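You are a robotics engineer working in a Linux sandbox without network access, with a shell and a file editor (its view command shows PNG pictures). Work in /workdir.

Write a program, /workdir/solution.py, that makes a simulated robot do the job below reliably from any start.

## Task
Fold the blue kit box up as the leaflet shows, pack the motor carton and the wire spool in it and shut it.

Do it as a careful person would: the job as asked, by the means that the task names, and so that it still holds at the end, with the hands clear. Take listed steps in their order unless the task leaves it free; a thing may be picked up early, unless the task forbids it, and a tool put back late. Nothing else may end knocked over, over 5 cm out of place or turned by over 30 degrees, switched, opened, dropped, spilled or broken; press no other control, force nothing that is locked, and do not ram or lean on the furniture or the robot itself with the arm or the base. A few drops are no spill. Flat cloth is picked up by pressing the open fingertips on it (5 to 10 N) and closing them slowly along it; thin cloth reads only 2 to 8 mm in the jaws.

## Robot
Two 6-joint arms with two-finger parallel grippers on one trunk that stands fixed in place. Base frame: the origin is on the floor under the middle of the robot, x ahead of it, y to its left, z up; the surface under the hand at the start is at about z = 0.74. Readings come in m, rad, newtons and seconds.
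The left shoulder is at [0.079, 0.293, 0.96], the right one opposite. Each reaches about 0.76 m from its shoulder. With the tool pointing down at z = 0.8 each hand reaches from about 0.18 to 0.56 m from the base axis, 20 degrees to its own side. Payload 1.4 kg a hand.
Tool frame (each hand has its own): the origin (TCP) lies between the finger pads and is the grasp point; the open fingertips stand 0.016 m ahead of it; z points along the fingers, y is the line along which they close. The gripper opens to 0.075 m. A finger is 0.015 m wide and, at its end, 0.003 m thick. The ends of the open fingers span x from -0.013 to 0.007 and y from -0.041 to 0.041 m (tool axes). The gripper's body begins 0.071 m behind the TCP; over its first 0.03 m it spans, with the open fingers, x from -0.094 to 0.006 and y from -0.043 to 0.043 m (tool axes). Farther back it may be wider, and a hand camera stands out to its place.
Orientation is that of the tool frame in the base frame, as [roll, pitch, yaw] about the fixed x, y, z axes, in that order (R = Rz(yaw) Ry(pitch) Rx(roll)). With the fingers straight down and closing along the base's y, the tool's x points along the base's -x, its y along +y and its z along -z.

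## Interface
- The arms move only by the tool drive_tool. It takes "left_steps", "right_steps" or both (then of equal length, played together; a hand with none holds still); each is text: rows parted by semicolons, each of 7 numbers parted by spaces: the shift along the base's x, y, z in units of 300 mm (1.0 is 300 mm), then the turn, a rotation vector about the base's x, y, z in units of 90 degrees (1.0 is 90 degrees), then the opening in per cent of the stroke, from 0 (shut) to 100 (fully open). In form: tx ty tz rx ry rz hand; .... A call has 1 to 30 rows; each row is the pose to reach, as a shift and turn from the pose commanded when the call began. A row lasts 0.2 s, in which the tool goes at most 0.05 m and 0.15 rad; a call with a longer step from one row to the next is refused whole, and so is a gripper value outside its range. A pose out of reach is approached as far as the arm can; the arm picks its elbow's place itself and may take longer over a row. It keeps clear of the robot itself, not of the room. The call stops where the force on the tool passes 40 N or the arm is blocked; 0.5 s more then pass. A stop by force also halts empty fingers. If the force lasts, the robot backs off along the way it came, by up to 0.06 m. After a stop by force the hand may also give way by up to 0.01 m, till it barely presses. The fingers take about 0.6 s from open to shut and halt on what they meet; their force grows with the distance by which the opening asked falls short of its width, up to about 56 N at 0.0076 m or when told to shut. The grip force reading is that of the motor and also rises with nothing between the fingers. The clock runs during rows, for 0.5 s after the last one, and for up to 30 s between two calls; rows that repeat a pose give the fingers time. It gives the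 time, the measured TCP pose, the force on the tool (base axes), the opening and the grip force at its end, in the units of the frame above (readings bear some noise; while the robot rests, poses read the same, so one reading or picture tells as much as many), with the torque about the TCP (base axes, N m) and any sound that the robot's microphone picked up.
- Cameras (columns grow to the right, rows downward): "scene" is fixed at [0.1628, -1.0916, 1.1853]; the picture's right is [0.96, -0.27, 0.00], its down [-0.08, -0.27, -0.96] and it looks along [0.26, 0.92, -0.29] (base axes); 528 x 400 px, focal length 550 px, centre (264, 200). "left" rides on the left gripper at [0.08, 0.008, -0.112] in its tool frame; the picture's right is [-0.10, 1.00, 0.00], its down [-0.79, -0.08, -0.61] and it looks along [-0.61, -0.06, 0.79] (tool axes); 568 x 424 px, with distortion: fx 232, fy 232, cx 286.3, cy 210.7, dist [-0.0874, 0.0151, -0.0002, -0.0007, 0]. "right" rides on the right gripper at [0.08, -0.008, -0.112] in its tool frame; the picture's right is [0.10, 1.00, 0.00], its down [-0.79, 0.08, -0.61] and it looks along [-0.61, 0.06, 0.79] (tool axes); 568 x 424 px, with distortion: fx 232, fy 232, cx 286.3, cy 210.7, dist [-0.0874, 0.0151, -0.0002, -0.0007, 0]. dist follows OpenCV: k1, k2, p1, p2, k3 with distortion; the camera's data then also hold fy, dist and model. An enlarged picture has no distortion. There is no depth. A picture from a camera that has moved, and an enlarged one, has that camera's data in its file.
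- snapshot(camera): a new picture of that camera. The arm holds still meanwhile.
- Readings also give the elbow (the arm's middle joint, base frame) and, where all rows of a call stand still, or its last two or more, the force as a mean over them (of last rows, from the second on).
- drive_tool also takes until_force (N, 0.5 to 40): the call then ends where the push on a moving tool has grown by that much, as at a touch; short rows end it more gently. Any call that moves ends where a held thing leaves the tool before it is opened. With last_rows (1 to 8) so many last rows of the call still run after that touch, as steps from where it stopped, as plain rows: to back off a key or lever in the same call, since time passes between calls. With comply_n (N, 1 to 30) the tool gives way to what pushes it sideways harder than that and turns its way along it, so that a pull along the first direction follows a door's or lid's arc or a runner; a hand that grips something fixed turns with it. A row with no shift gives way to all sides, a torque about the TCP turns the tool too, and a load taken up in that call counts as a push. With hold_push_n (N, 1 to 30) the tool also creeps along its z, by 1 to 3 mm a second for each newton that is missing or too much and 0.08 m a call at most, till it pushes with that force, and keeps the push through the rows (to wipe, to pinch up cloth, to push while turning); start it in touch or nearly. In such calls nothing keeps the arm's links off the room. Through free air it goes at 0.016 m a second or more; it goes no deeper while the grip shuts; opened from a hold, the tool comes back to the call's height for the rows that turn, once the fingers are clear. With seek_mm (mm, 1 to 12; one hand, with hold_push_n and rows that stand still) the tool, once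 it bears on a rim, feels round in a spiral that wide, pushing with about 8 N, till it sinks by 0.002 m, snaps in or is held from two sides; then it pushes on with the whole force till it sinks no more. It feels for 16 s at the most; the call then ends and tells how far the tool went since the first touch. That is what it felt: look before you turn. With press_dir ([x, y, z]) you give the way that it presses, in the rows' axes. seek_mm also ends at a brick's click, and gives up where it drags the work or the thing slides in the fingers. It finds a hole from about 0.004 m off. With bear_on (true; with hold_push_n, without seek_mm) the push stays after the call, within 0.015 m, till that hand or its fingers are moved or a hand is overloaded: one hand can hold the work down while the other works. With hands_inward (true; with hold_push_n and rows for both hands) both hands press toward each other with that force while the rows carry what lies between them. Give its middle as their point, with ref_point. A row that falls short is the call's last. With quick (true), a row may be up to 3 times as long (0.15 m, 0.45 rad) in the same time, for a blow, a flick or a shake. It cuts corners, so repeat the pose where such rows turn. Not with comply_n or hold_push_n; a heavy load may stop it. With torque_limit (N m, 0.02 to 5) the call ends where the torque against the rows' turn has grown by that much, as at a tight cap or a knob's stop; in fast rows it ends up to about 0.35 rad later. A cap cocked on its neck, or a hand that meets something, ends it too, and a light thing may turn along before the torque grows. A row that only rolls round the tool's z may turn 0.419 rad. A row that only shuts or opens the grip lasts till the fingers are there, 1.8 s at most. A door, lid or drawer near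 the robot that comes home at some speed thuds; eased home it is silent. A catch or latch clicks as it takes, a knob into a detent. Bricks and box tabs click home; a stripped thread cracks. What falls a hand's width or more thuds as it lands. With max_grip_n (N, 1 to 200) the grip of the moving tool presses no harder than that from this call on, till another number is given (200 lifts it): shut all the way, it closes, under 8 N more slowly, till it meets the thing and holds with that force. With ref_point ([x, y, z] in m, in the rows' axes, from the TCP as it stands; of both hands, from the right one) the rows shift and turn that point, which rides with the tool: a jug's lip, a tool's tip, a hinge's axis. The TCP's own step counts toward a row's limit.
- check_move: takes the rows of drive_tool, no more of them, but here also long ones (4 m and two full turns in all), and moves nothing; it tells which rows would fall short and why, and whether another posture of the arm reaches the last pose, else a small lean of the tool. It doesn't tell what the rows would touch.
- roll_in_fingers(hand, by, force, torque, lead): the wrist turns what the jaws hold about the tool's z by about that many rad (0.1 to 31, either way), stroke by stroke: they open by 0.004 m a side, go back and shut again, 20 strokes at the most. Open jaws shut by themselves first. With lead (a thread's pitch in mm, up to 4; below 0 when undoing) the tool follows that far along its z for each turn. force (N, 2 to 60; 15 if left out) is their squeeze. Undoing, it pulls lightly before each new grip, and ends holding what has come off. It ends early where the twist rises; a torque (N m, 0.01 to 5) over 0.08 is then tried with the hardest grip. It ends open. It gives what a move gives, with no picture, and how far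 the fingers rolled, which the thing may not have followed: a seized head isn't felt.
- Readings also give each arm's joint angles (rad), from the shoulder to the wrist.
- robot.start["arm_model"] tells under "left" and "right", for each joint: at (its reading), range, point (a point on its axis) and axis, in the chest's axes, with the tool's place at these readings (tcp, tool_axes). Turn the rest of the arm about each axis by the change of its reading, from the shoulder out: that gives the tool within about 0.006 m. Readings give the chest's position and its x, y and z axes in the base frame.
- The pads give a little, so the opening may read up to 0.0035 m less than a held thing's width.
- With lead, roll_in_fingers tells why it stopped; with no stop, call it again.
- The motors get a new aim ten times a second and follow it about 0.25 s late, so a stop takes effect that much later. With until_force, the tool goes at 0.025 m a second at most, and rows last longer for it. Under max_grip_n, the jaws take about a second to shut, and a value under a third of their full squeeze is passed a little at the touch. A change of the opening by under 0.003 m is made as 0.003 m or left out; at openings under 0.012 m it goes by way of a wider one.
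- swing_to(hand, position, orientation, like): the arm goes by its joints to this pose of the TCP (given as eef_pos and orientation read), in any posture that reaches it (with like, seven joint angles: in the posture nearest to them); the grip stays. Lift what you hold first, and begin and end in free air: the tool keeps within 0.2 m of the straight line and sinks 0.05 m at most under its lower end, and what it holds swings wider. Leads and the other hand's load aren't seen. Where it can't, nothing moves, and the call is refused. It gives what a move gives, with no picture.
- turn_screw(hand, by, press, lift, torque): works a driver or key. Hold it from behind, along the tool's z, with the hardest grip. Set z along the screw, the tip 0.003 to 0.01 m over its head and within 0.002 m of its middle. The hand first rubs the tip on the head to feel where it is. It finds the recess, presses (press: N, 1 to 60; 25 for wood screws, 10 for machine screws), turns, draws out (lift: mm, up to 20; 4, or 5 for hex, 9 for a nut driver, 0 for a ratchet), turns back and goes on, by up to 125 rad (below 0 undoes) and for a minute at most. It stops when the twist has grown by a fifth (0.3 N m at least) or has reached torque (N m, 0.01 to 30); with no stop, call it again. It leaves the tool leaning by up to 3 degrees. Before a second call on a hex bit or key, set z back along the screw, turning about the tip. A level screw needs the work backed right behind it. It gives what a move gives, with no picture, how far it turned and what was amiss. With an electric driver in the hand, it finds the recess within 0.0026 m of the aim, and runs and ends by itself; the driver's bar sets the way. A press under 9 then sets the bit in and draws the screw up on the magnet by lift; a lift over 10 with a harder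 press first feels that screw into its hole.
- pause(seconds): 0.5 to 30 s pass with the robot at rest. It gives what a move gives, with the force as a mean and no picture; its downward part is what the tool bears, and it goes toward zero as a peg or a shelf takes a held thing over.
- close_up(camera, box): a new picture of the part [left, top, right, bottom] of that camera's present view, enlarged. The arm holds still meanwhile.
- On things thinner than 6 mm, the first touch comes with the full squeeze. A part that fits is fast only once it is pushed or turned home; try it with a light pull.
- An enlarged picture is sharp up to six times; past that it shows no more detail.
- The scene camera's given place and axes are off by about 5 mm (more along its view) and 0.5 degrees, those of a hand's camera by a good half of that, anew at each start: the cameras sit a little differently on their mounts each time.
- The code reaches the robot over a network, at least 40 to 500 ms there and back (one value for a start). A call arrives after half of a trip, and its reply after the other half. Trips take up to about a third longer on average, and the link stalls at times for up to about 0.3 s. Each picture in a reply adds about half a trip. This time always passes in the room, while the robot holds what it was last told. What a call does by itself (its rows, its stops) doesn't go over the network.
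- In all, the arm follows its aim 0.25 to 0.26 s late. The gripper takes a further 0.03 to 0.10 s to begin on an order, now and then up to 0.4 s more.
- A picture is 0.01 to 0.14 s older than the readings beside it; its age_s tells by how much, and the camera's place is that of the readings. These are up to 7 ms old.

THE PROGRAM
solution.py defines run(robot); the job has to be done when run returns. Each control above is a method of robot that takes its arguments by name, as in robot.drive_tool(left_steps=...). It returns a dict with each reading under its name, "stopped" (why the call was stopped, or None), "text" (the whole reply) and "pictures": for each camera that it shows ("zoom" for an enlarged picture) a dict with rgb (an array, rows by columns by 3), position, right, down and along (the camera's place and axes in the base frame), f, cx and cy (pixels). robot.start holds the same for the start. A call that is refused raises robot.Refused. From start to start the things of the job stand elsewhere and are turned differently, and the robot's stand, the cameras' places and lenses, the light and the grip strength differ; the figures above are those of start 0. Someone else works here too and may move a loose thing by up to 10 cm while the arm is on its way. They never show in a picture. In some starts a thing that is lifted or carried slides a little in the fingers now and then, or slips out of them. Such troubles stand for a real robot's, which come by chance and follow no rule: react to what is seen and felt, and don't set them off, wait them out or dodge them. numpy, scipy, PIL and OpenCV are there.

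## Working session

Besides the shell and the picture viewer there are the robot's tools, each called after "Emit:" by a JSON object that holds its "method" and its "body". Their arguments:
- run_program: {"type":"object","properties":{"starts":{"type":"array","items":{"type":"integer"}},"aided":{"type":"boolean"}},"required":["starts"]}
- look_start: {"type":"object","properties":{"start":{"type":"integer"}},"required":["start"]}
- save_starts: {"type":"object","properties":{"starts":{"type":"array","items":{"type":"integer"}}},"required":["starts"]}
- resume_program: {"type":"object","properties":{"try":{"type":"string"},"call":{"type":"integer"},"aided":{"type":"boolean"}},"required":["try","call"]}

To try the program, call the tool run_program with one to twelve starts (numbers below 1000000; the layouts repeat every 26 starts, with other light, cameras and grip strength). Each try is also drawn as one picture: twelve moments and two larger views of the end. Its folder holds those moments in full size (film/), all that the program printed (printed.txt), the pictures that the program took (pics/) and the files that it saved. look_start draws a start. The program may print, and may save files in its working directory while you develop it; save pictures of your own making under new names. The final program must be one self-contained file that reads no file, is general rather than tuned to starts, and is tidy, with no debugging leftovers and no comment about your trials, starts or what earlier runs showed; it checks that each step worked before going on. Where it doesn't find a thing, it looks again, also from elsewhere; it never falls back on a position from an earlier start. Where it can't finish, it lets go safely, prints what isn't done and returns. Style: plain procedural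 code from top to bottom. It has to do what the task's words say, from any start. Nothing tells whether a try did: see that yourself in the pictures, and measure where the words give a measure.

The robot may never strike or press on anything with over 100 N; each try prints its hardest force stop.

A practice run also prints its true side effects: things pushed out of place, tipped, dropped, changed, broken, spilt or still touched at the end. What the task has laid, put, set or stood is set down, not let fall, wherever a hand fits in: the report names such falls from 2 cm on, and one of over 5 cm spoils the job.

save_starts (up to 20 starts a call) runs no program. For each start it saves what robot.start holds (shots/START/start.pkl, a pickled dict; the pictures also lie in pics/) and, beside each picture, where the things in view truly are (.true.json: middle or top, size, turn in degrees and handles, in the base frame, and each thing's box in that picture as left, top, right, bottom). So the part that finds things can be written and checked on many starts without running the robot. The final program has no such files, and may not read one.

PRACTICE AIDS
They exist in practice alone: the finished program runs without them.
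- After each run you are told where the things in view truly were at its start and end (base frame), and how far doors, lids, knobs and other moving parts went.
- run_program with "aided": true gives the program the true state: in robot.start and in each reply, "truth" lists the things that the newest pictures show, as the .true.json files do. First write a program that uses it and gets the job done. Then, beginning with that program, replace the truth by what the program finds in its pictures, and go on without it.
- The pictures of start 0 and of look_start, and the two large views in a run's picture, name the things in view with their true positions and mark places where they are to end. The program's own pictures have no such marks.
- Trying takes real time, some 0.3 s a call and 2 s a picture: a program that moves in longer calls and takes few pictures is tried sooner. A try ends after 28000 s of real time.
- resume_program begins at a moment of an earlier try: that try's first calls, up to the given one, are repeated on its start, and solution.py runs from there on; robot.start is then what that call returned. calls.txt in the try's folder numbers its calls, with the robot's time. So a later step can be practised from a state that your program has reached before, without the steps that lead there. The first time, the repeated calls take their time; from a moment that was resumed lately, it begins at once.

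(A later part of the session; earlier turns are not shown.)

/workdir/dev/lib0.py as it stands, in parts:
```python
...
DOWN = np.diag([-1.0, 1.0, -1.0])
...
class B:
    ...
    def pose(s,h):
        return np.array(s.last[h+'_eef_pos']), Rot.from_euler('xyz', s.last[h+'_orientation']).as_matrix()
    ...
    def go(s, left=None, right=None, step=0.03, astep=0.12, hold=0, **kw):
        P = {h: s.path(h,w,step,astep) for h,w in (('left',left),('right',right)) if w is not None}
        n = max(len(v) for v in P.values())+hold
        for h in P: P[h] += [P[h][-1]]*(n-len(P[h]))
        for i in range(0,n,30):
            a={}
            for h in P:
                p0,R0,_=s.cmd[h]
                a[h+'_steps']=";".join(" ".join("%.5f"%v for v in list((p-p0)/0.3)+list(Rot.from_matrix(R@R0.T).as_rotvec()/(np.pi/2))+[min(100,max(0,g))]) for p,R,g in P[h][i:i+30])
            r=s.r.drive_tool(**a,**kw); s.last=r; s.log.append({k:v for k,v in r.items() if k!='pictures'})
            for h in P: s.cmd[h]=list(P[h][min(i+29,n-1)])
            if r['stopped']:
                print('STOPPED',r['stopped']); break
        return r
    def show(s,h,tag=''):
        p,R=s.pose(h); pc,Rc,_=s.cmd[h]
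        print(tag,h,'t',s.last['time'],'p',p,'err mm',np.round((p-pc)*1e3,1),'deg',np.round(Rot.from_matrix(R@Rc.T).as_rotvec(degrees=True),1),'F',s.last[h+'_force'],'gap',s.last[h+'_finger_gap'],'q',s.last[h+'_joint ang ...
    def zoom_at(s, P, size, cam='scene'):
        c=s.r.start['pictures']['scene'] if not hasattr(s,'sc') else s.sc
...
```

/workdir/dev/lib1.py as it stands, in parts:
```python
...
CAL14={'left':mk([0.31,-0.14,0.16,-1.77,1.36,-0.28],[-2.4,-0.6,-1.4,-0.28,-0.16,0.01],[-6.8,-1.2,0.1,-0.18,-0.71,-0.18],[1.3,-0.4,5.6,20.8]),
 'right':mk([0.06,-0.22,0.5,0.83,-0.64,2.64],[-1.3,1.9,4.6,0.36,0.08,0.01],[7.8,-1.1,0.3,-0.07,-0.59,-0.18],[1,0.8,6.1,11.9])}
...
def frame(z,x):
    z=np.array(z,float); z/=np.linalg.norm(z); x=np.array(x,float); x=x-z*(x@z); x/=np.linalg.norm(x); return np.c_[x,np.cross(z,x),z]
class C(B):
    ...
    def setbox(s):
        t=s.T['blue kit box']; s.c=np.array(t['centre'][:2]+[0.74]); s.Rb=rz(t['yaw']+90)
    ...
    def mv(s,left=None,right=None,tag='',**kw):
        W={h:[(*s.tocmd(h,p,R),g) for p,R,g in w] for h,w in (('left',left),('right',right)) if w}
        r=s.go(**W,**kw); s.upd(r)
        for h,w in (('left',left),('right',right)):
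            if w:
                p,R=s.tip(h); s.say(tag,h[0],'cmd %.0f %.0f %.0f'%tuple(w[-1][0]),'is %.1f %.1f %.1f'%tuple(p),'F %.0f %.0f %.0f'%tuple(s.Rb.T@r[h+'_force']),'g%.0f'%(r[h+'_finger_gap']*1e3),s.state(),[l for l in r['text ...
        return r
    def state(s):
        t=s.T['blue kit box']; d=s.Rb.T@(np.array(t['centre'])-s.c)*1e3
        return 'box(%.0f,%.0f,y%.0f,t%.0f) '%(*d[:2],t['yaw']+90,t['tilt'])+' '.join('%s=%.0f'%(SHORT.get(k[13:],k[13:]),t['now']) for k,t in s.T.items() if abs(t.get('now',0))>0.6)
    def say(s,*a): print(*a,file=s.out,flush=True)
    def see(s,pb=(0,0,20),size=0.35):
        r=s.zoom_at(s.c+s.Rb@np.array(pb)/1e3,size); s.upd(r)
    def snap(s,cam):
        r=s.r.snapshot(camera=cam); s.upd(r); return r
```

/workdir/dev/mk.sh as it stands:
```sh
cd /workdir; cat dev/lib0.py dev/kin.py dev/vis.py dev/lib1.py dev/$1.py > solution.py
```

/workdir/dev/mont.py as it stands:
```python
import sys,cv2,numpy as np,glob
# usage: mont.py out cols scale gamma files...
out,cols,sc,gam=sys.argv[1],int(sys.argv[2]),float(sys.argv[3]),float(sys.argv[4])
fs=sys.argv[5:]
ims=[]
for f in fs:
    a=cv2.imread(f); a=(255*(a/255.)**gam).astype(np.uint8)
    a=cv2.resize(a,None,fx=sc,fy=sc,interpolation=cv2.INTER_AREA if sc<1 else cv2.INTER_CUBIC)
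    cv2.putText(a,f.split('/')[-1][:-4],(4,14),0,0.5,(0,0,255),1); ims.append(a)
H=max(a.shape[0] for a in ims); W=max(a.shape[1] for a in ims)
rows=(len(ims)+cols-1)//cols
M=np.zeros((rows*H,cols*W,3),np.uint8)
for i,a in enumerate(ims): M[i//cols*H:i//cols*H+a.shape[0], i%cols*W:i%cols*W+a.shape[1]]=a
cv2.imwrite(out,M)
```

```bash
cd /workdir; cat $(ls -d runs/* | tail -1)/log.txt
```

```text
 l cmd -20 20 80 is -18.7 21.7 81.7 F -1 0 0 g0 box(0,0,y-9,t0)  
 r cmd 0 -180 80 is -1.8 -182.9 81.5 F -2 -1 -0 g0 box(0,0,y-9,t0)  
 l cmd -20 20 5 is -19.3 21.9 6.5 F -3 1 1 g0 box(0,0,y-9,t0)  
 l cmd -20 20 -40 is -19.1 21.3 2.3 F -6 7 22 g0 box(0,0,y-9,t0)  
--- tilt 8 pre 25 10 40 False
 r cmd 0 -107 55 is -0.7 -108.6 55.9 F -2 -1 0 g75 box(0,0,y-9,t0)  
 r cmd 0 -102 -1 is 1.2 -101.6 5.5 F 1 -1 5 g75 box(0,0,y-9,t0)  
 r cmd 0 -67 1 is -0.7 -89.4 2.6 F -1 -5 3 g75 box(0,0,y-9,t0)  
 r cmd 0 -57 45 is -1.9 -63.5 34.6 F 0 -0 -2 g75 box(0,0,y-9,t0)  ['right hand out of reach, approached as far as the arm can: row 1 (row 1: the arm would meet the other arm; short by 0.008 m and 0.0 rad)']
box(0,0,y-9,t0) 
--- tilt 8 pre 40 10 40 False
 r cmd 0 -107 55 is -1.5 -107.5 46.3 F 3 1 -0 g75 box(0,0,y-9,t0)  
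 r cmd 0 -102 -1 is 0.9 -104.6 5.1 F -4 -3 7 g75 box(0,-1,y-9,t0)  
 r cmd 0 -52 1 is 0.1 -88.3 1.4 F -2 -12 8 g75 box(0,-1,y-9,t0) sideR=1 
 r cmd 0 -42 45 is -5.5 -63.2 17.3 F 0 1 -2 g75 box(0,-1,y-9,t0)  ['right hand out of reach, approached as far as the arm can: row 1 (row 1: the arm would meet the other arm; short by 0.01 m and 0.0 rad)']
box(0,-1,y-9,t0) 
--- tilt 0 pre 35 20 60 True
 r cmd 0 -106 50 is 1.2 -109.9 29.3 F 4 3 -2 g75 box(0,-1,y-9,t0)  
 r cmd 0 -101 -6 is 2.2 -104.9 0.9 F -2 -5 14 g75 box(0,-1,y-9,t0)  
 r cmd 0 -56 -4 is 1.8 -103.0 3.5 F 0 -8 15 g74 box(0,-1,y-9,t0)  ['right hand out of reach, approached as far as the arm can: row 7 (row 7: the arm would meet the other arm; short by 0.005 m and 0.0 rad)']
 r cmd 0 -36 60 is -1.9 -72.7 34.7 F -1 1 -2 g75 box(0,-1,y-9,t0)  
box(0,-1,y-9,t0) 
--- tilt 20 pre 35 10 40 False
 r cmd 0 -109 63 is 1.8 -137.4 43.2 F 3 1 -2 g75 box(0,-1,y-9,t0)  
 r cmd 0 -104 7 is 2.4 -131.7 12.6 F -2 -6 19 g75 box(0,-1,y-9,t0)  
 r cmd 0 -59 9 is 2.8 -126.7 6.5 F 1 -12 20 g75 box(0,-1,y-9,t0)  
 r cmd 0 -49 53 is -6.1 -81.9 27.4 F 0 -0 -2 g75 box(0,-1,y-9,t0)  
box(0,-1,y-9,t0) 
--- tilt 40 pre 25 10 40 False
 r cmd 0 -115 75 is 2.2 -141.7 54.4 F 2 0 -1 g75 box(0,-1,y-9,t0)  
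 r cmd 0 -110 19 is 3.5 -140.8 25.3 F -3 -9 18 g75 box(0,-1,y-9,t0)  
 r cmd 0 -75 21 is 6.6 -134.5 22.1 F -2 -22 27 g75 box(0,-1,y-9,t0)  
 r cmd 0 -65 65 is -7.9 -95.2 38.9 F 1 1 -1 g75 box(0,-1,y-9,t0)  
box(0,-1,y-9,t0) 
```

```bash
cd /workdir; cat > dev/e12.py <<'E'
def run(robot):
    b=C(robot,CAL14)
    RL=frame([0.1,-0.2,-1],[-1,0,0])
    b.mv(left=[([-20,115,80],RL,0)],right=[([0,-180,80],DOWN,0)])
    b.snap('scene')
    for z in (5,-35): b.mv(left=[([-20,115,z],RL,0)],step=0.01)
    b.setbox()
    for t,pre in ((8,16),):
        b.say('--- tilt',t,'pre',pre)
        t=np.radians(t); g=100
        def M(u,v,z,tt=t,**k):
            RR=frame([0,np.sin(tt),-np.cos(tt)],[-1,0,0])
            off=RR[:,1]*(g*0.375+1.2)
            b.mv(right=[(np.array([u,v,z])+off,RR,g)],**k)
        M(0,-145,50); M(0,-140,-6,step=0.008); M(0,-130+pre,-4,step=0.004)
        for z in (8,16,24,34,44,54,64):
            a=np.arcsin((z-6)/216)
            M(0,-130+pre+216*(1-np.cos(a)),z,tt=t-a*0.5,step=0.02)
            b.see((0,-130,15),0.1)
            b.say(b.state())
        M(0,-150,70)
        b.see((0,0,15),0.4)
        b.say(b.state())
E
sh dev/mk.sh e12
```

```text
(no output)
```

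Emit:
{"method": "run_program", "body": {"starts": [14], "aided": true}}

```text
start 14: the program ran to its end; ended at 25 s after 23 calls; force stops 0; side effects: kit box left side is still touched; picture: runs/016_start14/film.png
truly, at the start (base frame, m): blue kit box middle [0.386, -0.01, 0.741], turned -99.0 degrees; motor carton middle [0.458, 0.267, 0.754], turned 42.0 degrees; blue kit box inside top [0.388, -0.01, 0.743], turned -99.0 degrees; wire spool middle [0.478, -0.206, 0.753], turned -111.0 degrees; blue kit box left front ear middle [0.304, 0.112, 0.741], turned to -0.0 degrees (shut 90.0, open 0.0); blue kit box left side middle [0.403, 0.097, 0.741], turned to 0.0 degrees (shut 90.0, open 0.0); blue kit box left back ear middle [0.499, 0.081, 0.741], turned to 0.0 degrees (shut 90.0, open 0.0); blue kit box front wall middle [0.289, 0.005, 0.741], turned to -0.0 degrees (shut 90.0, open 0.0); blue kit box wall top middle [0.264, 0.009, 0.741], turned to -0.0 degrees (shut 90.0, open 0.0); blue kit box inner wall middle [0.24, 0.013, 0.741], turned to -0.0 degrees (shut 90.0, open 0.0); blue kit box back wall middle [0.483, -0.026, 0.741], turned to -0.0 degrees (shut 90.0, open 0.0); blue kit box left lid wing middle [0.593, 0.056, 0.741], turned to 0.0 degrees (shut 90.0, open 0.0); blue kit box right front ear middle [0.27, -0.101, 0.741], turned to -0.0 degrees (shut 90.0, open 0.0); blue kit box right side middle [0.369, -0.117, 0.741], turned to 0.0 degrees (shut 90.0, open 0.0); blue kit box lid middle [0.575, -0.04, 0.741], turned to 0.0 degrees (shut 90.0, open 0.0); blue kit box right back ear middle [0.465, -0.132, 0.741], turned to 0.0 degrees (shut 90.0, open 0.0)
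truly, at the end (base frame, m): blue kit box middle [0.386, -0.011, 0.742], turned -99.0 degrees; motor carton middle [0.458, 0.267, 0.754], turned 42.0 degrees; blue kit box inside top [0.388, -0.011, 0.743], turned -99.0 degrees; wire spool middle [0.478, -0.206, 0.753], turned -111.0 degrees; blue kit box left side middle [0.403, 0.096, 0.741], turned to -0.1 degrees (shut 90.0, open 0.0); blue kit box left front ear middle [0.304, 0.112, 0.742], turned to 0.4 degrees (shut 90.0, open 0.0); blue kit box right side middle [0.369, -0.117, 0.742], turned to 1.1 degrees (shut 90.0, open 0.0); blue kit box left back ear middle [0.499, 0.081, 0.742], turned to 0.2 degrees (shut 90.0, open 0.0); blue kit box right back ear middle [0.465, -0.132, 0.742], turned to -0.0 degrees (shut 90.0, open 0.0); blue kit box right front ear middle [0.27, -0.101, 0.742], turned to -0.1 degrees (shut 90.0, open 0.0); blue kit box front wall middle [0.289, 0.005, 0.742], turned to 0.4 degrees (shut 90.0, open 0.0); blue kit box wall top middle [0.264, 0.009, 0.742], turned to -0.0 degrees (shut 90.0, open 0.0); blue kit box back wall middle [0.483, -0.026, 0.742], turned to -0.0 degrees (shut 90.0, open 0.0); blue kit box inner wall middle [0.24, 0.013, 0.742], turned to -0.0 degrees (shut 90.0, open 0.0); blue kit box right lid wing middle [0.562, -0.138, 0.742], turned to -0.0 degrees (shut 90.0, open 0.0); blue kit box left lid wing middle [0.593, 0.056, 0.742], turned to 0.5 degrees (shut 90.0, open 0.0)
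truly, parts that move: blue kit box left front ear turns from 90 (shut) to 0 (open) degrees: -0 at the start, -0 to 0.4 on the way, 0.4 at the end; blue kit box left side turns from 90 (shut) to 0 (open) degrees: 0 at the start, -0.1 to 6.9 on the way, -0.1 at the end; blue kit box left back ear turns from 90 (shut) to 0 (open) degrees: 0 at the start, 0 to 0.2 on the way, 0.2 at the end; blue kit box front wall turns from 90 (shut) to 0 (open) degrees: -0 at the start, -0 to 0.4 on the way, 0.4 at the end; blue kit box wall top turns from 90 (shut) to 0 (open) degrees: -0 at the start, -0 to -0 on the way, -0 at the end; blue kit box inner wall turns from 90 (shut) to 0 (open) degrees: -0 at the start, -0 to -0 on the way, -0 at the end; blue kit box back wall turns from 90 (shut) to 0 (open) degrees: -0 at the start, -0 to 2.1 on the way, -0 at the end; blue kit box left lid wing turns from 90 (shut) to 0 (open) degrees: 0 at the start, 0 to 0.5 on the way, 0.5 at the end
```

```bash
cd /workdir; D=$(ls -d runs/* | tail -1); cat $D/log.txt; python3 dev/mont.py /tmp/m.png 4 0.7 1 $D/pics/*zoom.png
```

```text
 l cmd -20 115 80 is -18.6 117.2 81.0 F -1 0 0 g0 box(0,0,y-9,t0)  
 r cmd 0 -180 80 is -2.3 -183.1 81.2 F -2 -0 -0 g0 box(0,0,y-9,t0)  
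 l cmd -20 115 5 is -19.2 116.1 6.1 F -0 -0 1 g0 box(0,0,y-9,t0)  
 l cmd -20 115 -35 is -19.2 115.4 2.6 F -0 4 21 g0 box(0,0,y-9,t0)  
--- tilt 8 pre 16
 r cmd 0 -107 55 is -1.1 -107.8 55.8 F -1 -1 -0 g75 box(0,0,y-9,t0)  
 r cmd 0 -102 -1 is 1.6 -100.9 5.4 F 1 -1 3 g75 box(0,0,y-9,t0)  
 r cmd 0 -76 1 is 0.0 -89.9 3.8 F -0 -2 2 g75 box(0,0,y-9,t0)  
 r cmd 0 -76 13 is -0.1 -89.6 5.9 F 1 -2 -2 g75 box(0,0,y-9,t0)  
box(0,0,y-9,t0) 
 r cmd 0 -75 20 is -0.2 -89.3 15.0 F -3 -3 0 g75 box(0,0,y-9,t3) sideL=3 back=1 
box(0,0,y-9,t3) sideL=3 back=1
 r cmd 0 -75 28 is -0.4 -88.9 21.3 F -1 -4 -0 g75 box(0,0,y-9,t5) sideL=4 back=1 
box(0,0,y-9,t5) sideL=4 back=1
 r cmd 0 -74 37 is -0.5 -88.2 31.0 F 2 -1 -1 g75 box(0,0,y-9,t7) sideL=7 back=2 sideR=1 
box(0,0,y-9,t0) sideR=1
 r cmd 0 -72 46 is 0.0 -75.1 43.5 F -0 -0 -1 g75 box(0,0,y-9,t0) sideR=1 
box(0,0,y-9,t0) sideR=1
 r cmd 0 -70 55 is 0.5 -71.2 53.9 F 0 0 -0 g75 box(0,0,y-9,t0) sideR=1 
box(0,0,y-9,t0) sideR=1
 r cmd 0 -67 64 is -1.2 -68.4 62.8 F 1 -1 -1 g75 box(0,-1,y-9,t0) sideR=1 
box(0,-1,y-9,t0) sideR=1
 r cmd 0 -112 75 is 0.2 -111.3 72.5 F 4 2 -1 g75 box(0,-1,y-9,t0) sideR=1 
box(0,-1,y-9,t0) sideR=1
```

View /tmp/m.png

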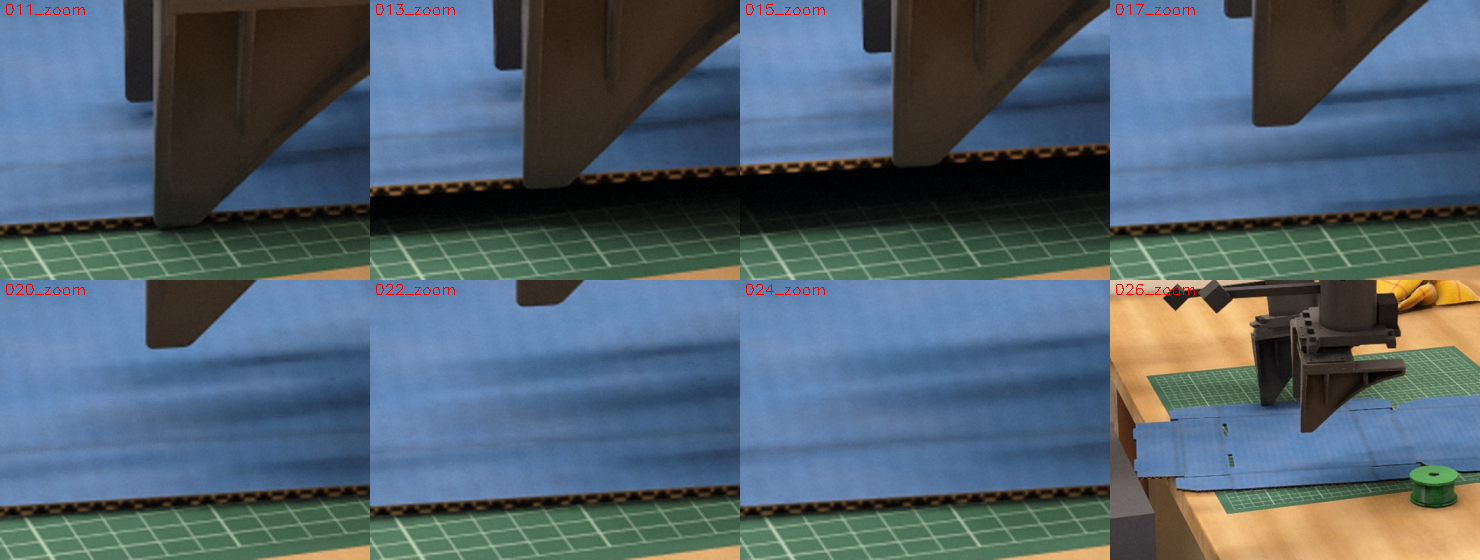

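```bash
cd /workdir; cat > dev/e13.py <<'E'
def run(robot):
    b=C(robot,CAL14)
    RL=frame([0.1,-0.3,-1],[-1,0,0])
    b.mv(left=[([-20,115,80],RL,0)],right=[([0,-180,80],DOWN,0)])
    b.snap('scene')
    for z in (5,-35): b.mv(left=[([-20,115,z],RL,0)],step=0.01)
    b.setbox()
    for t,pre,amax in ((8,18,15),(8,18,30),(8,18,45)):
        b.say('--- tilt',t,'pre',pre,amax)
        t=np.radians(t); g=100
        def W(u,v,z,tt=t):
            RR=frame([0,np.sin(tt),-np.cos(tt)],[-1,0,0])
            off=RR[:,1]*(g*0.375+1.2)
            return (np.array([u,v,z])+off,RR,g)
        def M(*a,**k): b.mv(right=[W(*a)],**k)
        M(0,-155,50); M(0,-145,-6,step=0.008); M(0,-130+pre,-4,step=0.004)
        ws=[]
        for a in np.radians(np.arange(7.5,amax+1,7.5)):
            ws.append(W(0,86.5-216.5*np.cos(a)+pre,4+216.5*np.sin(a),t))
        b.mv(right=ws,step=0.045)
        b.see((0,-50,45),0.35)
        b.say(b.state())
        M(0,-190,4+216.5*np.sin(a))
        b.see((0,-50,45),0.35)
        b.say(b.state())
E
sh dev/mk.sh e13
```

```text
(no output)
```

Emit:
{"method": "run_program", "body": {"starts": [14], "aided": true}}

```text
start 14: the program ran to its end; ended at 37 s after 25 calls; force stops 1, the hardest at 40 N; side effects: kit box left side is still touched; picture: runs/017_start14/film.png
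truly, at the start (base frame, m): blue kit box middle [0.386, -0.01, 0.741], turned -99.0 degrees; motor carton middle [0.458, 0.267, 0.754], turned 42.0 degrees; blue kit box inside top [0.388, -0.01, 0.743], turned -99.0 degrees; wire spool middle [0.478, -0.206, 0.753], turned -111.0 degrees; blue kit box left front ear middle [0.304, 0.112, 0.741], turned to -0.0 degrees (shut 90.0, open 0.0); blue kit box left side middle [0.403, 0.097, 0.741], turned to 0.0 degrees (shut 90.0, open 0.0); blue kit box left back ear middle [0.499, 0.081, 0.741], turned to 0.0 degrees (shut 90.0, open 0.0); blue kit box front wall middle [0.289, 0.005, 0.741], turned to -0.0 degrees (shut 90.0, open 0.0); blue kit box wall top middle [0.264, 0.009, 0.741], turned to -0.0 degrees (shut 90.0, open 0.0); blue kit box inner wall middle [0.24, 0.013, 0.741], turned to -0.0 degrees (shut 90.0, open 0.0); blue kit box back wall middle [0.483, -0.026, 0.741], turned to -0.0 degrees (shut 90.0, open 0.0); blue kit box left lid wing middle [0.593, 0.056, 0.741], turned to 0.0 degrees (shut 90.0, open 0.0); blue kit box right front ear middle [0.27, -0.101, 0.741], turned to -0.0 degrees (shut 90.0, open 0.0); blue kit box right side middle [0.369, -0.117, 0.741], turned to 0.0 degrees (shut 90.0, open 0.0); blue kit box lid middle [0.575, -0.04, 0.741], turned to 0.0 degrees (shut 90.0, open 0.0); blue kit box right back ear middle [0.465, -0.132, 0.741], turned to 0.0 degrees (shut 90.0, open 0.0)
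truly, at the end (base frame, m): blue kit box middle [0.384, -0.012, 0.745], turned -99.0 degrees; motor carton middle [0.458, 0.267, 0.754], turned 42.0 degrees; blue kit box inside top [0.386, -0.012, 0.746], turned -99.0 degrees; wire spool middle [0.478, -0.206, 0.753], turned -111.0 degrees; blue kit box left side middle [0.402, 0.095, 0.743], turned to 5.7 degrees (shut 90.0, open 0.0); blue kit box left front ear middle [0.303, 0.11, 0.743], turned to 1.0 degrees (shut 90.0, open 0.0); blue kit box left back ear middle [0.498, 0.079, 0.743], turned to 0.3 degrees (shut 90.0, open 0.0); blue kit box front wall middle [0.287, 0.004, 0.745], turned to 0.4 degrees (shut 90.0, open 0.0); blue kit box wall top middle [0.263, 0.008, 0.745], turned to -0.0 degrees (shut 90.0, open 0.0); blue kit box back wall middle [0.482, -0.028, 0.745], turned to 0.2 degrees (shut 90.0, open 0.0); blue kit box inner wall middle [0.239, 0.012, 0.745], turned to -0.0 degrees (shut 90.0, open 0.0); blue kit box right side middle [0.367, -0.119, 0.749], turned to 0.8 degrees (shut 90.0, open 0.0); blue kit box right back ear middle [0.464, -0.134, 0.749], turned to 0.5 degrees (shut 90.0, open 0.0); blue kit box right front ear middle [0.268, -0.103, 0.749], turned to 0.4 degrees (shut 90.0, open 0.0); blue kit box left lid wing middle [0.592, 0.054, 0.742], turned to 1.5 degrees (shut 90.0, open 0.0); blue kit box lid middle [0.573, -0.042, 0.745], turned to -0.0 degrees (shut 90.0, open 0.0)
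truly, parts that move: blue kit box left front ear turns from 90 (shut) to 0 (open) degrees: -0 at the start, -0 to 1 on the way, 1 at the end; blue kit box left side turns from 90 (shut) to 0 (open) degrees: 0 at the start, -0.1 to 34.8 on the way, 5.7 at the end; blue kit box left back ear turns from 90 (shut) to 0 (open) degrees: 0 at the start, 0 to 0.3 on the way, 0.3 at the end; blue kit box front wall turns from 90 (shut) to 0 (open) degrees: -0 at the start, -0 to 0.7 on the way, 0.4 at the end; blue kit box wall top turns from 90 (shut) to 0 (open) degrees: -0 at the start, -0 to -0 on the way, -0 at the end; blue kit box inner wall turns from 90 (shut) to 0 (open) degrees: -0 at the start, -0 to -0 on the way, -0 at the end; blue kit box back wall turns from 90 (shut) to 0 (open) degrees: -0 at the start, -0 to 9.3 on the way, 0.2 at the end; blue kit box left lid wing turns from 90 (shut) to 0 (open) degrees: 0 at the start, 0 to 2.9 on the way, 1.5 at the end
STOPPED stopped in row 3 (left hand): the force on the tool passed its limit at 40 N (the readings are from after the stop); the commanded pose is now the measured one
```

```bash
cd /workdir; D=$(ls -d runs/* | tail -1); cat $D/log.txt; python3 dev/mont.py /tmp/m.png 4 0.7 1 $D/pics/*zoom.png
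```

```text
 l cmd -20 115 80 is -17.1 116.9 81.9 F 0 -0 0 g0 box(0,0,y-9,t0)  
 r cmd 0 -180 80 is -2.3 -183.1 81.2 F -2 -0 -0 g0 box(0,0,y-9,t0)  
 l cmd -20 115 5 is -19.4 115.8 5.8 F 0 -0 1 g0 box(0,0,y-9,t0)  
 l cmd -20 115 -35 is -19.6 115.7 2.3 F -4 6 23 g0 box(0,0,y-9,t0)  
--- tilt 8 pre 18 15
 r cmd 0 -117 55 is -1.2 -118.0 55.8 F -3 -3 -0 g75 box(0,0,y-9,t0)  
 r cmd 0 -107 -1 is 0.3 -107.0 5.5 F -1 -1 4 g75 box(0,0,y-9,t0)  
 r cmd 0 -74 1 is -2.2 -89.8 3.4 F -1 -4 2 g75 box(0,0,y-9,t0)  
 r cmd 0 -66 65 is -2.1 -83.0 58.7 F 0 -3 -1 g75 box(-0,2,y-9,t14) sideL=13 back=4 wingL=1 sideR=3 
box(-0,2,y-9,t14) sideL=13 back=4 wingL=1 sideR=3
 r cmd 0 -152 65 is 0.6 -150.5 64.6 F 4 1 0 g75 box(0,-1,y-9,t0) wingL=1 sideR=1 
box(0,-1,y-9,t0) wingL=1 sideR=1
--- tilt 8 pre 18 30
 r cmd 0 -117 55 is -2.2 -117.9 57.1 F -3 -3 0 g75 box(0,-1,y-9,t0) wingL=1 sideR=1 
 r cmd 0 -107 -1 is 0.7 -107.0 5.4 F -1 -2 5 g75 box(0,-1,y-9,t0) wingL=1 sideR=1 
 r cmd 0 -74 1 is -1.3 -91.9 2.8 F -2 -4 3 g75 box(0,-1,y-9,t0) wingL=1 sideR=1 
 r cmd 0 -45 118 is -1.8 -63.7 108.0 F -1 -4 -0 g75 box(1,9,y-9,t28) fearL=1 sideL=27 back=8 wingL=2 sideR=4 
box(1,9,y-9,t28) fearL=1 sideL=27 back=8 wingL=2 sideR=4
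 r cmd 0 -152 118 is 3.8 -151.3 116.7 F 2 2 0 g75 box(0,-2,y-9,t3) fearL=1 sideL=3 wingL=1 sideR=1 
box(0,-2,y-9,t3) fearL=1 sideL=3 wingL=1 sideR=1
--- tilt 8 pre 18 45
 r cmd 0 -117 55 is 2.7 -113.9 57.4 F -1 -2 1 g75 box(0,-2,y-9,t3) fearL=1 sideL=3 wingL=1 sideR=1 
 r cmd 0 -107 -1 is 1.1 -106.7 5.7 F 1 -0 5 g75 box(0,-2,y-9,t3) fearL=1 sideL=3 wingL=1 sideR=1 
 r cmd 0 -74 1 is -0.4 -90.3 3.6 F 0 -4 3 g75 box(0,-2,y-9,t1) fearL=1 sideL=1 wingL=1 sideR=1 
 r cmd 0 -10 162 is -1.3 -24.4 161.1 F 1 -2 -1 g75 box(0,24,y-9,t45) fearL=1 sideL=35 front=1 back=9 wingL=3 sideR=4 
box(0,24,y-9,t45) fearL=1 sideL=35 front=1 back=9 wingL=3 sideR=4
 r cmd 0 -152 162 is -1.0 -42.1 159.5 F -3 -4 -0 g75 box(-2,-2,y-9,t1) fearL=1 sideL=6 wingL=2 sideR=1 
box(-2,-2,y-9,t2) fearL=1 sideL=6 wingL=2 sideR=1
```

View /tmp/m.png

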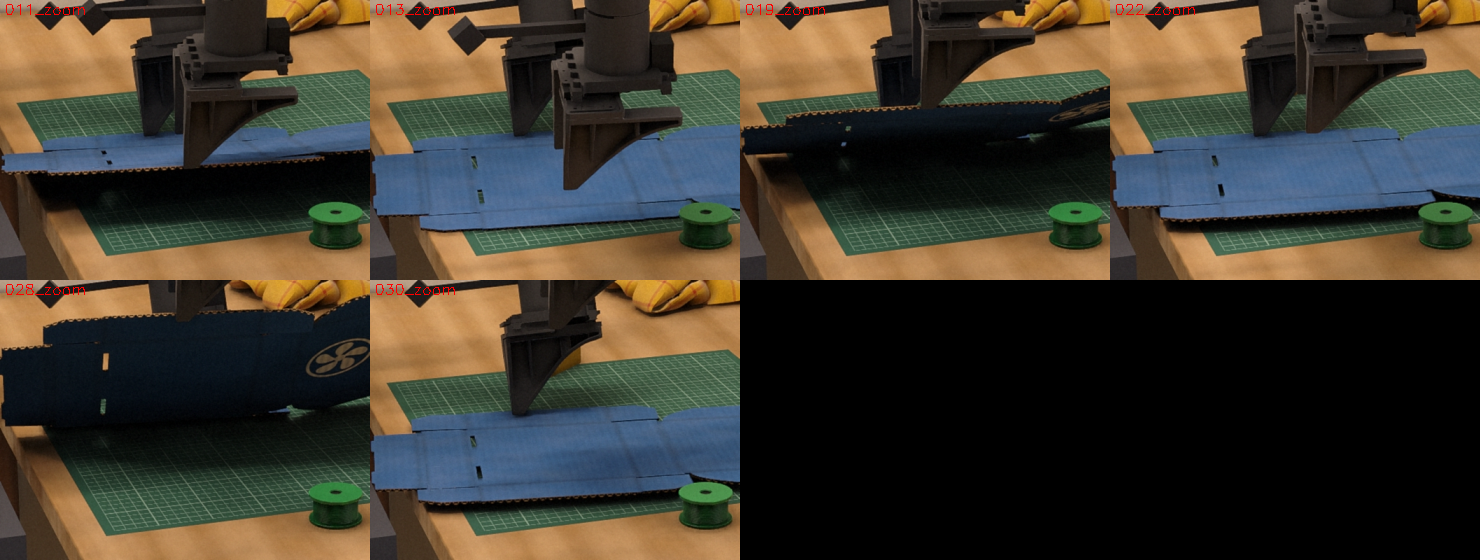

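```bash
cd /workdir; cat > dev/e14.py <<'E'
def run(robot):
    b=C(robot,CAL14)
    for s,h,o,tests in ((1,'left','right',((8,0,30,45,2),(8,0.5,30,45,2),(8,0.5,42,45,2))),(-1,'right','left',((8,0.8,30,45,3),(20,0.0,35,45,2),(8,0.5,42,45,1)))):
        RH=frame([0.1,0.25*s,-1],[-1,0,0])
        b.mv(**{o:[([-10,-s*55,80],RH,0)],h:[([0,s*180,80],DOWN,100)]})
        b.snap('scene')
        for z in (5,-35): b.mv(**{o:[([-10,-s*55,z],RH,0)]},step=0.01)
        b.setbox()
        for t,roll,pre,amax,n in tests:
            b.say('--- tilt',t,'roll',roll,'pre',pre,amax,n)
            t=np.radians(t); g=50
            def W(u,v,z,tt=t):
                RR=frame([0,-s*np.sin(tt),-np.cos(tt)],[-1,0,0])
                off=-s*RR[:,1]*(g*0.375+1.2)
                return (np.array([u,s*v,z])+off,RR,g)
            def M(*a,**k): b.mv(**{h:[W(*a)]},**k)
            M(0,150,40); M(0,142,-6,step=0.008); M(0,130-pre,-4,step=0.004)
            ws=[]
            for a in np.radians(np.linspace(0,amax,n+1)[1:]):
                ws.append(W(0,86.5+43.4*np.cos(a)-pre,4+43.4*np.sin(a),t-roll*a))
            b.mv(**{h:ws},step=0.14,astep=0.44,quick=True)
            b.see((0,s*110,25),0.2)
            b.say(b.state())
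            M(0,150,60)
            b.snap('scene')
            b.say('==>',b.state())
            if b.T['blue kit box %s side'%h]['now']>5: break
        b.mv(**{o:[([-10,-s*55,80],RH,0)],h:[([0,s*180,80],DOWN,100)]})
E
sh dev/mk.sh e14
```

```text
(no output)
```

Emit:
{"method": "run_program", "body": {"starts": [14], "aided": true}}

```text
start 14: the program ran to its end; ended at 77 s after 52 calls; force stops 0; side effects: none; picture: runs/018_start14/film.png
truly, at the start (base frame, m): blue kit box middle [0.386, -0.01, 0.741], turned -99.0 degrees; motor carton middle [0.458, 0.267, 0.754], turned 42.0 degrees; blue kit box inside top [0.388, -0.01, 0.743], turned -99.0 degrees; wire spool middle [0.478, -0.206, 0.753], turned -111.0 degrees; blue kit box left front ear middle [0.304, 0.112, 0.741], turned to -0.0 degrees (shut 90.0, open 0.0); blue kit box left side middle [0.403, 0.097, 0.741], turned to 0.0 degrees (shut 90.0, open 0.0); blue kit box left back ear middle [0.499, 0.081, 0.741], turned to 0.0 degrees (shut 90.0, open 0.0); blue kit box front wall middle [0.289, 0.005, 0.741], turned to -0.0 degrees (shut 90.0, open 0.0); blue kit box wall top middle [0.264, 0.009, 0.741], turned to -0.0 degrees (shut 90.0, open 0.0); blue kit box inner wall middle [0.24, 0.013, 0.741], turned to -0.0 degrees (shut 90.0, open 0.0); blue kit box back wall middle [0.483, -0.026, 0.741], turned to -0.0 degrees (shut 90.0, open 0.0); blue kit box left lid wing middle [0.593, 0.056, 0.741], turned to 0.0 degrees (shut 90.0, open 0.0); blue kit box right front ear middle [0.27, -0.101, 0.741], turned to -0.0 degrees (shut 90.0, open 0.0); blue kit box right side middle [0.369, -0.117, 0.741], turned to 0.0 degrees (shut 90.0, open 0.0); blue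 kit box lid middle [0.575, -0.04, 0.741], turned to 0.0 degrees (shut 90.0, open 0.0); blue kit box right back ear middle [0.465, -0.132, 0.741], turned to 0.0 degrees (shut 90.0, open 0.0)
truly, at the end (base frame, m): blue kit box middle [0.387, -0.01, 0.742], turned -99.0 degrees; motor carton middle [0.458, 0.267, 0.754], turned 42.0 degrees; blue kit box inside top [0.388, -0.01, 0.743], turned -99.0 degrees; wire spool middle [0.478, -0.206, 0.753], turned -111.0 degrees; blue kit box left side middle [0.404, 0.097, 0.742], turned to 0.1 degrees (shut 90.0, open 0.0); blue kit box left front ear middle [0.304, 0.112, 0.742], turned to 0.0 degrees (shut 90.0, open 0.0); blue kit box front wall middle [0.29, 0.005, 0.742], turned to 0.0 degrees (shut 90.0, open 0.0); blue kit box left back ear middle [0.5, 0.081, 0.742], turned to 0.1 degrees (shut 90.0, open 0.0); blue kit box right side middle [0.37, -0.117, 0.742], turned to 0.1 degrees (shut 90.0, open 0.0); blue kit box back wall middle [0.484, -0.025, 0.742], turned to -0.0 degrees (shut 90.0, open 0.0); blue kit box wall top middle [0.265, 0.009, 0.742], turned to -0.0 degrees (shut 90.0, open 0.0); blue kit box inner wall middle [0.241, 0.013, 0.742], turned to -0.0 degrees (shut 90.0, open 0.0); blue kit box right back ear middle [0.466, -0.132, 0.742], turned to 0.1 degrees (shut 90.0, open 0.0); blue kit box right front ear middle [0.271, -0.101, 0.742], turned to 0.0 degrees (shut 90.0, open 0.0); blue kit box left lid wing middle [0.594, 0.057, 0.742], turned to 0.0 degrees (shut 90.0, open 0.0); blue kit box lid middle [0.576, -0.04, 0.741], turned to 0.0 degrees (shut 90.0, open 0.0)
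truly, parts that move: blue kit box left front ear turns from 90 (shut) to 0 (open) degrees: -0 at the start, -0 to -0 on the way, 0 at the end; blue kit box left side turns from 90 (shut) to 0 (open) degrees: 0 at the start, 0 to 2.6 on the way, 0.1 at the end; blue kit box left back ear turns from 90 (shut) to 0 (open) degrees: 0 at the start, 0 to 0.1 on the way, 0.1 at the end; blue kit box front wall turns from 90 (shut) to 0 (open) degrees: -0 at the start, -0 to -0 on the way, 0 at the end; blue kit box wall top turns from 90 (shut) to 0 (open) degrees: -0 at the start, -0 to -0 on the way, -0 at the end; blue kit box inner wall turns from 90 (shut) to 0 (open) degrees: -0 at the start, -0 to -0 on the way, -0 at the end; blue kit box back wall turns from 90 (shut) to 0 (open) degrees: -0 at the start, -0 to 0.1 on the way, -0 at the end; blue kit box left lid wing turns from 90 (shut) to 0 (open) degrees: 0 at the start, 0 to 0 on the way, 0 at the end
STOPPED stopped in row 2 (right hand): the arm was blocked (hand on something outside); the commanded pose is now the measured one
```

```bash
cd /workdir; D=$(ls -d runs/* | tail -1); cat $D/log.txt; python3 dev/mont.py /tmp/m.png 4 0.7 1 $D/pics/*zoom.png
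```

```text
 l cmd 0 180 80 is 0.5 181.7 80.3 F -1 0 -0 g75 box(0,0,y-9,t0)  
 r cmd -10 -55 80 is -10.7 -56.9 78.8 F 0 1 0 g0 box(0,0,y-9,t0)  
 r cmd -10 -55 5 is -7.2 -53.6 6.4 F -0 -0 1 g0 box(0,0,y-9,t0)  
 r cmd -10 -55 -35 is -7.6 -53.5 0.9 F -3 -9 24 g0 box(0,0,y-9,t0)  
--- tilt 8 roll 0 pre 30 45 2
 l cmd 0 130 43 is 2.5 131.7 44.1 F -5 0 1 g37 box(0,0,y-9,t0)  
 l cmd 0 122 -3 is 3.4 125.6 3.0 F 1 -0 3 g37 box(0,0,y-9,t0)  
 l cmd 0 80 -1 is 1.3 107.6 2.2 F -1 7 4 g38 box(0,0,y-9,t0)  
 l cmd 0 67 37 is -1.2 69.2 30.4 F -3 1 -0 g37 box(0,0,y-9,t0)  
box(0,0,y-9,t0) 
 l cmd 0 130 63 is 1.0 130.1 59.2 F -2 -0 0 g37 box(0,0,y-9,t0)  
==> box(0,0,y-9,t0) 
--- tilt 8 roll 0.5 pre 30 45 2
 l cmd 0 130 43 is 1.3 129.7 44.4 F 0 -0 1 g37 box(0,0,y-9,t0)  
 l cmd 0 122 -3 is 2.0 126.3 2.7 F 0 1 4 g37 box(-0,1,y-9,t0)  
 l cmd 0 80 -1 is -0.6 108.1 1.9 F -2 6 3 g38 box(-0,1,y-9,t0)  
 l cmd 0 68 30 is 1.9 66.8 33.3 F -6 4 1 g37 box(-0,1,y-9,t0)  
box(-0,1,y-9,t0) 
 l cmd 0 130 63 is 0.4 130.3 59.7 F 6 -2 -0 g37 box(-0,1,y-9,t0)  
==> box(-0,1,y-9,t0) 
--- tilt 8 roll 0.5 pre 42 45 2
 l cmd 0 130 43 is 2.3 128.6 44.6 F 4 -1 0 g37 box(-0,1,y-9,t0)  
 l cmd 0 122 -3 is 1.3 123.8 3.0 F -1 1 3 g37 box(-0,1,y-9,t0)  
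 l cmd 0 68 -1 is -0.4 107.7 2.9 F -5 10 5 g38 box(-0,1,y-9,t0) sideL=3 
 l cmd 0 56 30 is 1.0 62.5 28.8 F -3 3 0 g37 box(-0,1,y-9,t0)  
box(-0,1,y-9,t0) 
 l cmd 0 130 63 is -0.5 134.9 59.5 F -3 -0 -1 g37 box(-0,1,y-9,t0)  
==> box(-0,1,y-9,t0) 
 l cmd 0 180 80 is -0.7 183.8 75.3 F -0 -1 0 g75 box(-0,1,y-9,t0)  
 r cmd -10 -55 80 is -11.9 -55.1 113.1 F 1 0 -2 g0 box(-0,1,y-9,t0)  
 l cmd -10 55 80 is -7.5 64.8 75.2 F 3 -1 -1 g0 box(-0,1,y-9,t0)  
 r cmd 0 -180 80 is -0.4 -178.4 115.6 F -2 -2 -1 g75 box(-0,1,y-9,t0)  
 l cmd -10 55 5 is -4.9 61.9 5.8 F 1 0 1 g0 box(-0,1,y-9,t0)  
 l cmd -10 55 -35 is -4.6 61.4 2.3 F -4 5 20 g0 box(-0,1,y-9,t0)  
--- tilt 8 roll 0.8 pre 30 45 3
 r cmd 0 -130 43 is 3.6 -128.9 80.8 F 0 -0 1 g37 box(0,0,y-9,t0)  
 r cmd 0 -122 -3 is 4.4 -118.7 34.4 F 0 0 2 g37 box(0,0,y-9,t0)  
 r cmd 0 -80 -1 is 3.0 -77.2 36.5 F -2 -1 0 g37 box(1,0,y-9,t0)  
 r cmd 0 -70 25 is 5.1 -72.8 59.8 F -3 -3 -0 g37 box(1,0,y-9,t0)  ['right hand out of reach, approached as far as the arm can: row 3 (row 3: the arm would meet the other arm; short by 0.006 m and 0.122 rad)']
box(1,0,y-9,t0) 
 r cmd 0 -130 63 is 3.3 -131.2 94.5 F 3 1 -0 g37 box(1,0,y-9,t0)  
==> box(1,0,y-9,t0) 
--- tilt 20 roll 0.0 pre 35 45 2
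 r cmd 0 -131 47 is 4.0 -130.8 82.7 F 0 1 -0 g37 box(1,0,y-9,t0)  
 r cmd 0 -123 1 is 5.3 -123.9 37.9 F -3 -1 2 g37 box(1,0,y-9,t0)  
 r cmd 0 -76 3 is 2.4 -78.3 39.3 F -1 -1 0 g37 box(1,-1,y-9,t0)  
 r cmd 0 -63 42 is 2.9 -63.3 74.7 F 2 0 -2 g37 box(1,-1,y-9,t0)  
box(1,-1,y-9,t0) 
 r cmd 0 -131 67 is 4.6 -134.0 102.0 F 0 1 -2 g37 box(1,-1,y-9,t0)  
==> box(1,-1,y-9,t0) 
--- tilt 8 roll 0.5 pre 42 45 1
 r cmd 0 -130 43 is 3.4 -131.7 79.0 F -2 -0 1 g37 box(1,-1,y-9,t0)  
 r cmd 0 -122 -3 is 5.4 -123.8 34.4 F -1 -1 1 g37 box(1,-1,y-9,t0)  
 r cmd 0 -68 -1 is 2.0 -67.8 34.6 F -1 -1 -0 g37 box(1,-1,y-9,t0)  
 r cmd 0 -56 30 is 2.1 -56.0 65.0 F -3 -3 1 g37 box(1,-1,y-9,t0)  
box(1,-1,y-9,t0) 
 r cmd 0 -130 63 is 3.3 -130.3 96.2 F 4 1 -0 g37 box(1,-1,y-9,t0)  
==> box(1,-1,y-9,t0) 
 l cmd -10 55 80 is -10.3 62.2 77.4 F 0 0 -1 g0 box(1,-1,y-9,t0)  
 r cmd 0 -180 80 is 1.1 -181.3 113.5 F 0 0 -0 g75 box(1,-1,y-9,t0)  
```

```bash
cd /workdir; python3 - <<'E'
s=open('dev/lib0.py').read()
s=s.replace("""            if r['stopped']:
                print('STOPPED',r['stopped']); break
""","""            if r['stopped']:
                print('STOPPED',r['stopped'][:90])
                for h in P: s.cmd[h][:2]=s.pose(h)
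                break
            for h in P:
                if h+' hand out of reach' in r['text'] and np.linalg.norm(s.pose(h)[0]-s.cmd[h][0])>0.008: s.cmd[h][:2]=s.pose(h)
""")
open('dev/lib0.py','w').write(s)
E
cat >> dev/lib1.py <<'E'
def side_pose(s,theta,gamma=0,u=0,r=14,dn=0,dz=0):
    """tip pose for pinching side s (1 left) at absolute angle theta; base tilted by gamma about the far crease"""
    g=np.radians(gamma); t=np.radians(theta)
    c=np.array([u,-s*86.5+s*173*np.cos(g),1.5+173*np.sin(g)+dz]); e=np.array([0,s*np.cos(t),np.sin(t)]); n=np.array([0,-s*np.sin(t),np.cos(t)])
    return c+r*e+dn*n, frame(-e,[-1,0,0])
E
cat > dev/e15.py <<'E'
def lever(b,amax=50):
    RL=frame([0.1,-0.45,-1],[-1,0,0])
    b.mv(left=[([-10,103,80],RL,0)],right=[([0,-180,80],DOWN,100)])
    b.snap('scene')
    for z in (5,-28): b.mv(left=[([-10,103,z],RL,0)],step=0.01)
    t=np.radians(10); pre=18
    def W(u,v,z,tt=t):
        RR=frame([0,np.sin(tt),-np.cos(tt)],[-1,0,0])
        return (np.array([u,v,z])+RR[:,1]*38.7,RR,100)
    def M(*a,**k): b.mv(right=[W(*a)],**k)
    M(20,-155,40); M(20,-145,-6,step=0.008); M(20,-130+pre,-4,step=0.004)
    ws=[W(20,86.5-216.5*np.cos(a)+pre*np.cos(a/2),4+216.5*np.sin(a)-pre*np.sin(a/2)) for a in np.radians(np.arange(7,amax+1,7))]
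    b.mv(right=ws,step=0.045); b.snap('scene'); b.say(b.state())
    b.mv(right=ws[::-1][1:-1]+[W(20,-160,55)],step=0.045)
    b.see((0,-50,45),0.35); b.say(b.state())
def run(robot):
    b=C(robot,CAL14)
    lever(b)
    p,R=side_pose(-1,30,0,r=14,dn=37.5)
    b.mv(right=[(p+[0,-60,5],R,100),(p,R,100)])
    b.see((0,-50,45),0.35); b.say(b.state())
    b.mv(right=[(*side_pose(-1,30,g,dn=dn),100) for g,dn in ((10,37),(20,37))])
    b.mv(right=[(*side_pose(-1,27,27),0)],hold=3)
    b.see((0,-50,45),0.35); b.say(b.state())
    RL=frame([0.1,-0.45,-1],[-1,0,0])
    b.mv(left=[([-10,115,30],RL,0),([-10,200,120],RL,0)])
    b.mv(right=[(*side_pose(-1,40,12),0),(*side_pose(-1,55,0,dz=-2),0)])
    b.see((0,-50,45),0.35); b.say(b.state())
    for th in (70,90,105,120):
        b.mv(right=[(*side_pose(-1,a,0,dz=-2),0) for a in np.linspace(th-25,th,4)[1:]])
        b.see((0,-50,45),0.35); b.say(b.state())
        b.mv(right=[(*side_pose(-1,th-25,0,dz=-2),0)])
        b.mv(right=[(*side_pose(-1,th-25,0,dz=0),45)],hold=2)
        b.snap('scene'); b.say('==> after',th,b.state())
        b.mv(right=[(*side_pose(-1,th-25,0,dz=-2),0)],hold=2)
E
sh dev/mk.sh e15
```

```text
(no output)
```

Emit:
{"method": "run_program", "body": {"starts": [14], "aided": true}}

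```text
start 14: the program ran to its end; ended at 59 s after 43 calls; force stops 0; side effects: none; picture: runs/019_start14/film.png
truly, at the start (base frame, m): blue kit box middle [0.386, -0.01, 0.741], turned -99.0 degrees; motor carton middle [0.458, 0.267, 0.754], turned 42.0 degrees; blue kit box inside top [0.388, -0.01, 0.743], turned -99.0 degrees; wire spool middle [0.478, -0.206, 0.753], turned -111.0 degrees; blue kit box left front ear middle [0.304, 0.112, 0.741], turned to -0.0 degrees (shut 90.0, open 0.0); blue kit box left side middle [0.403, 0.097, 0.741], turned to 0.0 degrees (shut 90.0, open 0.0); blue kit box left back ear middle [0.499, 0.081, 0.741], turned to 0.0 degrees (shut 90.0, open 0.0); blue kit box front wall middle [0.289, 0.005, 0.741], turned to -0.0 degrees (shut 90.0, open 0.0); blue kit box wall top middle [0.264, 0.009, 0.741], turned to -0.0 degrees (shut 90.0, open 0.0); blue kit box inner wall middle [0.24, 0.013, 0.741], turned to -0.0 degrees (shut 90.0, open 0.0); blue kit box back wall middle [0.483, -0.026, 0.741], turned to -0.0 degrees (shut 90.0, open 0.0); blue kit box left lid wing middle [0.593, 0.056, 0.741], turned to 0.0 degrees (shut 90.0, open 0.0); blue kit box right front ear middle [0.27, -0.101, 0.741], turned to -0.0 degrees (shut 90.0, open 0.0); blue kit box right side middle [0.369, -0.117, 0.741], turned to 0.0 degrees (shut 90.0, open 0.0); blue kit box lid middle [0.575, -0.04, 0.741], turned to 0.0 degrees (shut 90.0, open 0.0); blue kit box right back ear middle [0.465, -0.132, 0.741], turned to 0.0 degrees (shut 90.0, open 0.0)
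truly, at the end (base frame, m): blue kit box middle [0.388, -0.01, 0.742], turned -98.0 degrees; motor carton middle [0.458, 0.267, 0.754], turned 42.0 degrees; blue kit box inside top [0.39, -0.011, 0.743], turned -98.0 degrees; wire spool middle [0.478, -0.206, 0.753], turned -111.0 degrees; blue kit box right side middle [0.373, -0.118, 0.742], turned to -0.1 degrees (shut 90.0, open 0.0); blue kit box right front ear middle [0.274, -0.104, 0.742], turned to 0.1 degrees (shut 90.0, open 0.0); blue kit box right back ear middle [0.47, -0.131, 0.742], turned to 0.1 degrees (shut 90.0, open 0.0); blue kit box front wall middle [0.291, 0.003, 0.742], turned to 0.9 degrees (shut 90.0, open 0.0); blue kit box back wall middle [0.485, -0.024, 0.742], turned to 0.0 degrees (shut 90.0, open 0.0); blue kit box wall top middle [0.266, 0.007, 0.742], turned to -0.0 degrees (shut 90.0, open 0.0); blue kit box left side middle [0.403, 0.097, 0.744], turned to 6.5 degrees (shut 90.0, open 0.0); blue kit box inner wall middle [0.242, 0.01, 0.743], turned to -0.0 degrees (shut 90.0, open 0.0); blue kit box left front ear middle [0.303, 0.11, 0.744], turned to 0.2 degrees (shut 90.0, open 0.0); blue kit box left back ear middle [0.499, 0.083, 0.744], turned to 0.2 degrees (shut 90.0, open 0.0); blue kit box right lid wing middle [0.567, -0.134, 0.742], turned to 0.0 degrees (shut 90.0, open 0.0); blue kit box lid middle [0.577, -0.037, 0.742], turned to -0.0 degrees (shut 90.0, open 0.0)
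truly, parts that move: blue kit box left front ear turns from 90 (shut) to 0 (open) degrees: -0 at the start, -0 to 0.2 on the way, 0.2 at the end; blue kit box left side turns from 90 (shut) to 0 (open) degrees: 0 at the start, 0 to 11.1 on the way, 6.5 at the end; blue kit box left back ear turns from 90 (shut) to 0 (open) degrees: 0 at the start, 0 to 0.2 on the way, 0.2 at the end; blue kit box front wall turns from 90 (shut) to 0 (open) degrees: -0 at the start, -0 to 1.2 on the way, 0.9 at the end; blue kit box wall top turns from 90 (shut) to 0 (open) degrees: -0 at the start, -0 to -0 on the way, -0 at the end; blue kit box inner wall turns from 90 (shut) to 0 (open) degrees: -0 at the start, -0 to -0 on the way, -0 at the end; blue kit box back wall turns from 90 (shut) to 0 (open) degrees: -0 at the start, -0 to 3 on the way, 0 at the end; blue kit box left lid wing turns from 90 (shut) to 0 (open) degrees: 0 at the start, 0 to 1.4 on the way, 1.4 at the end
```

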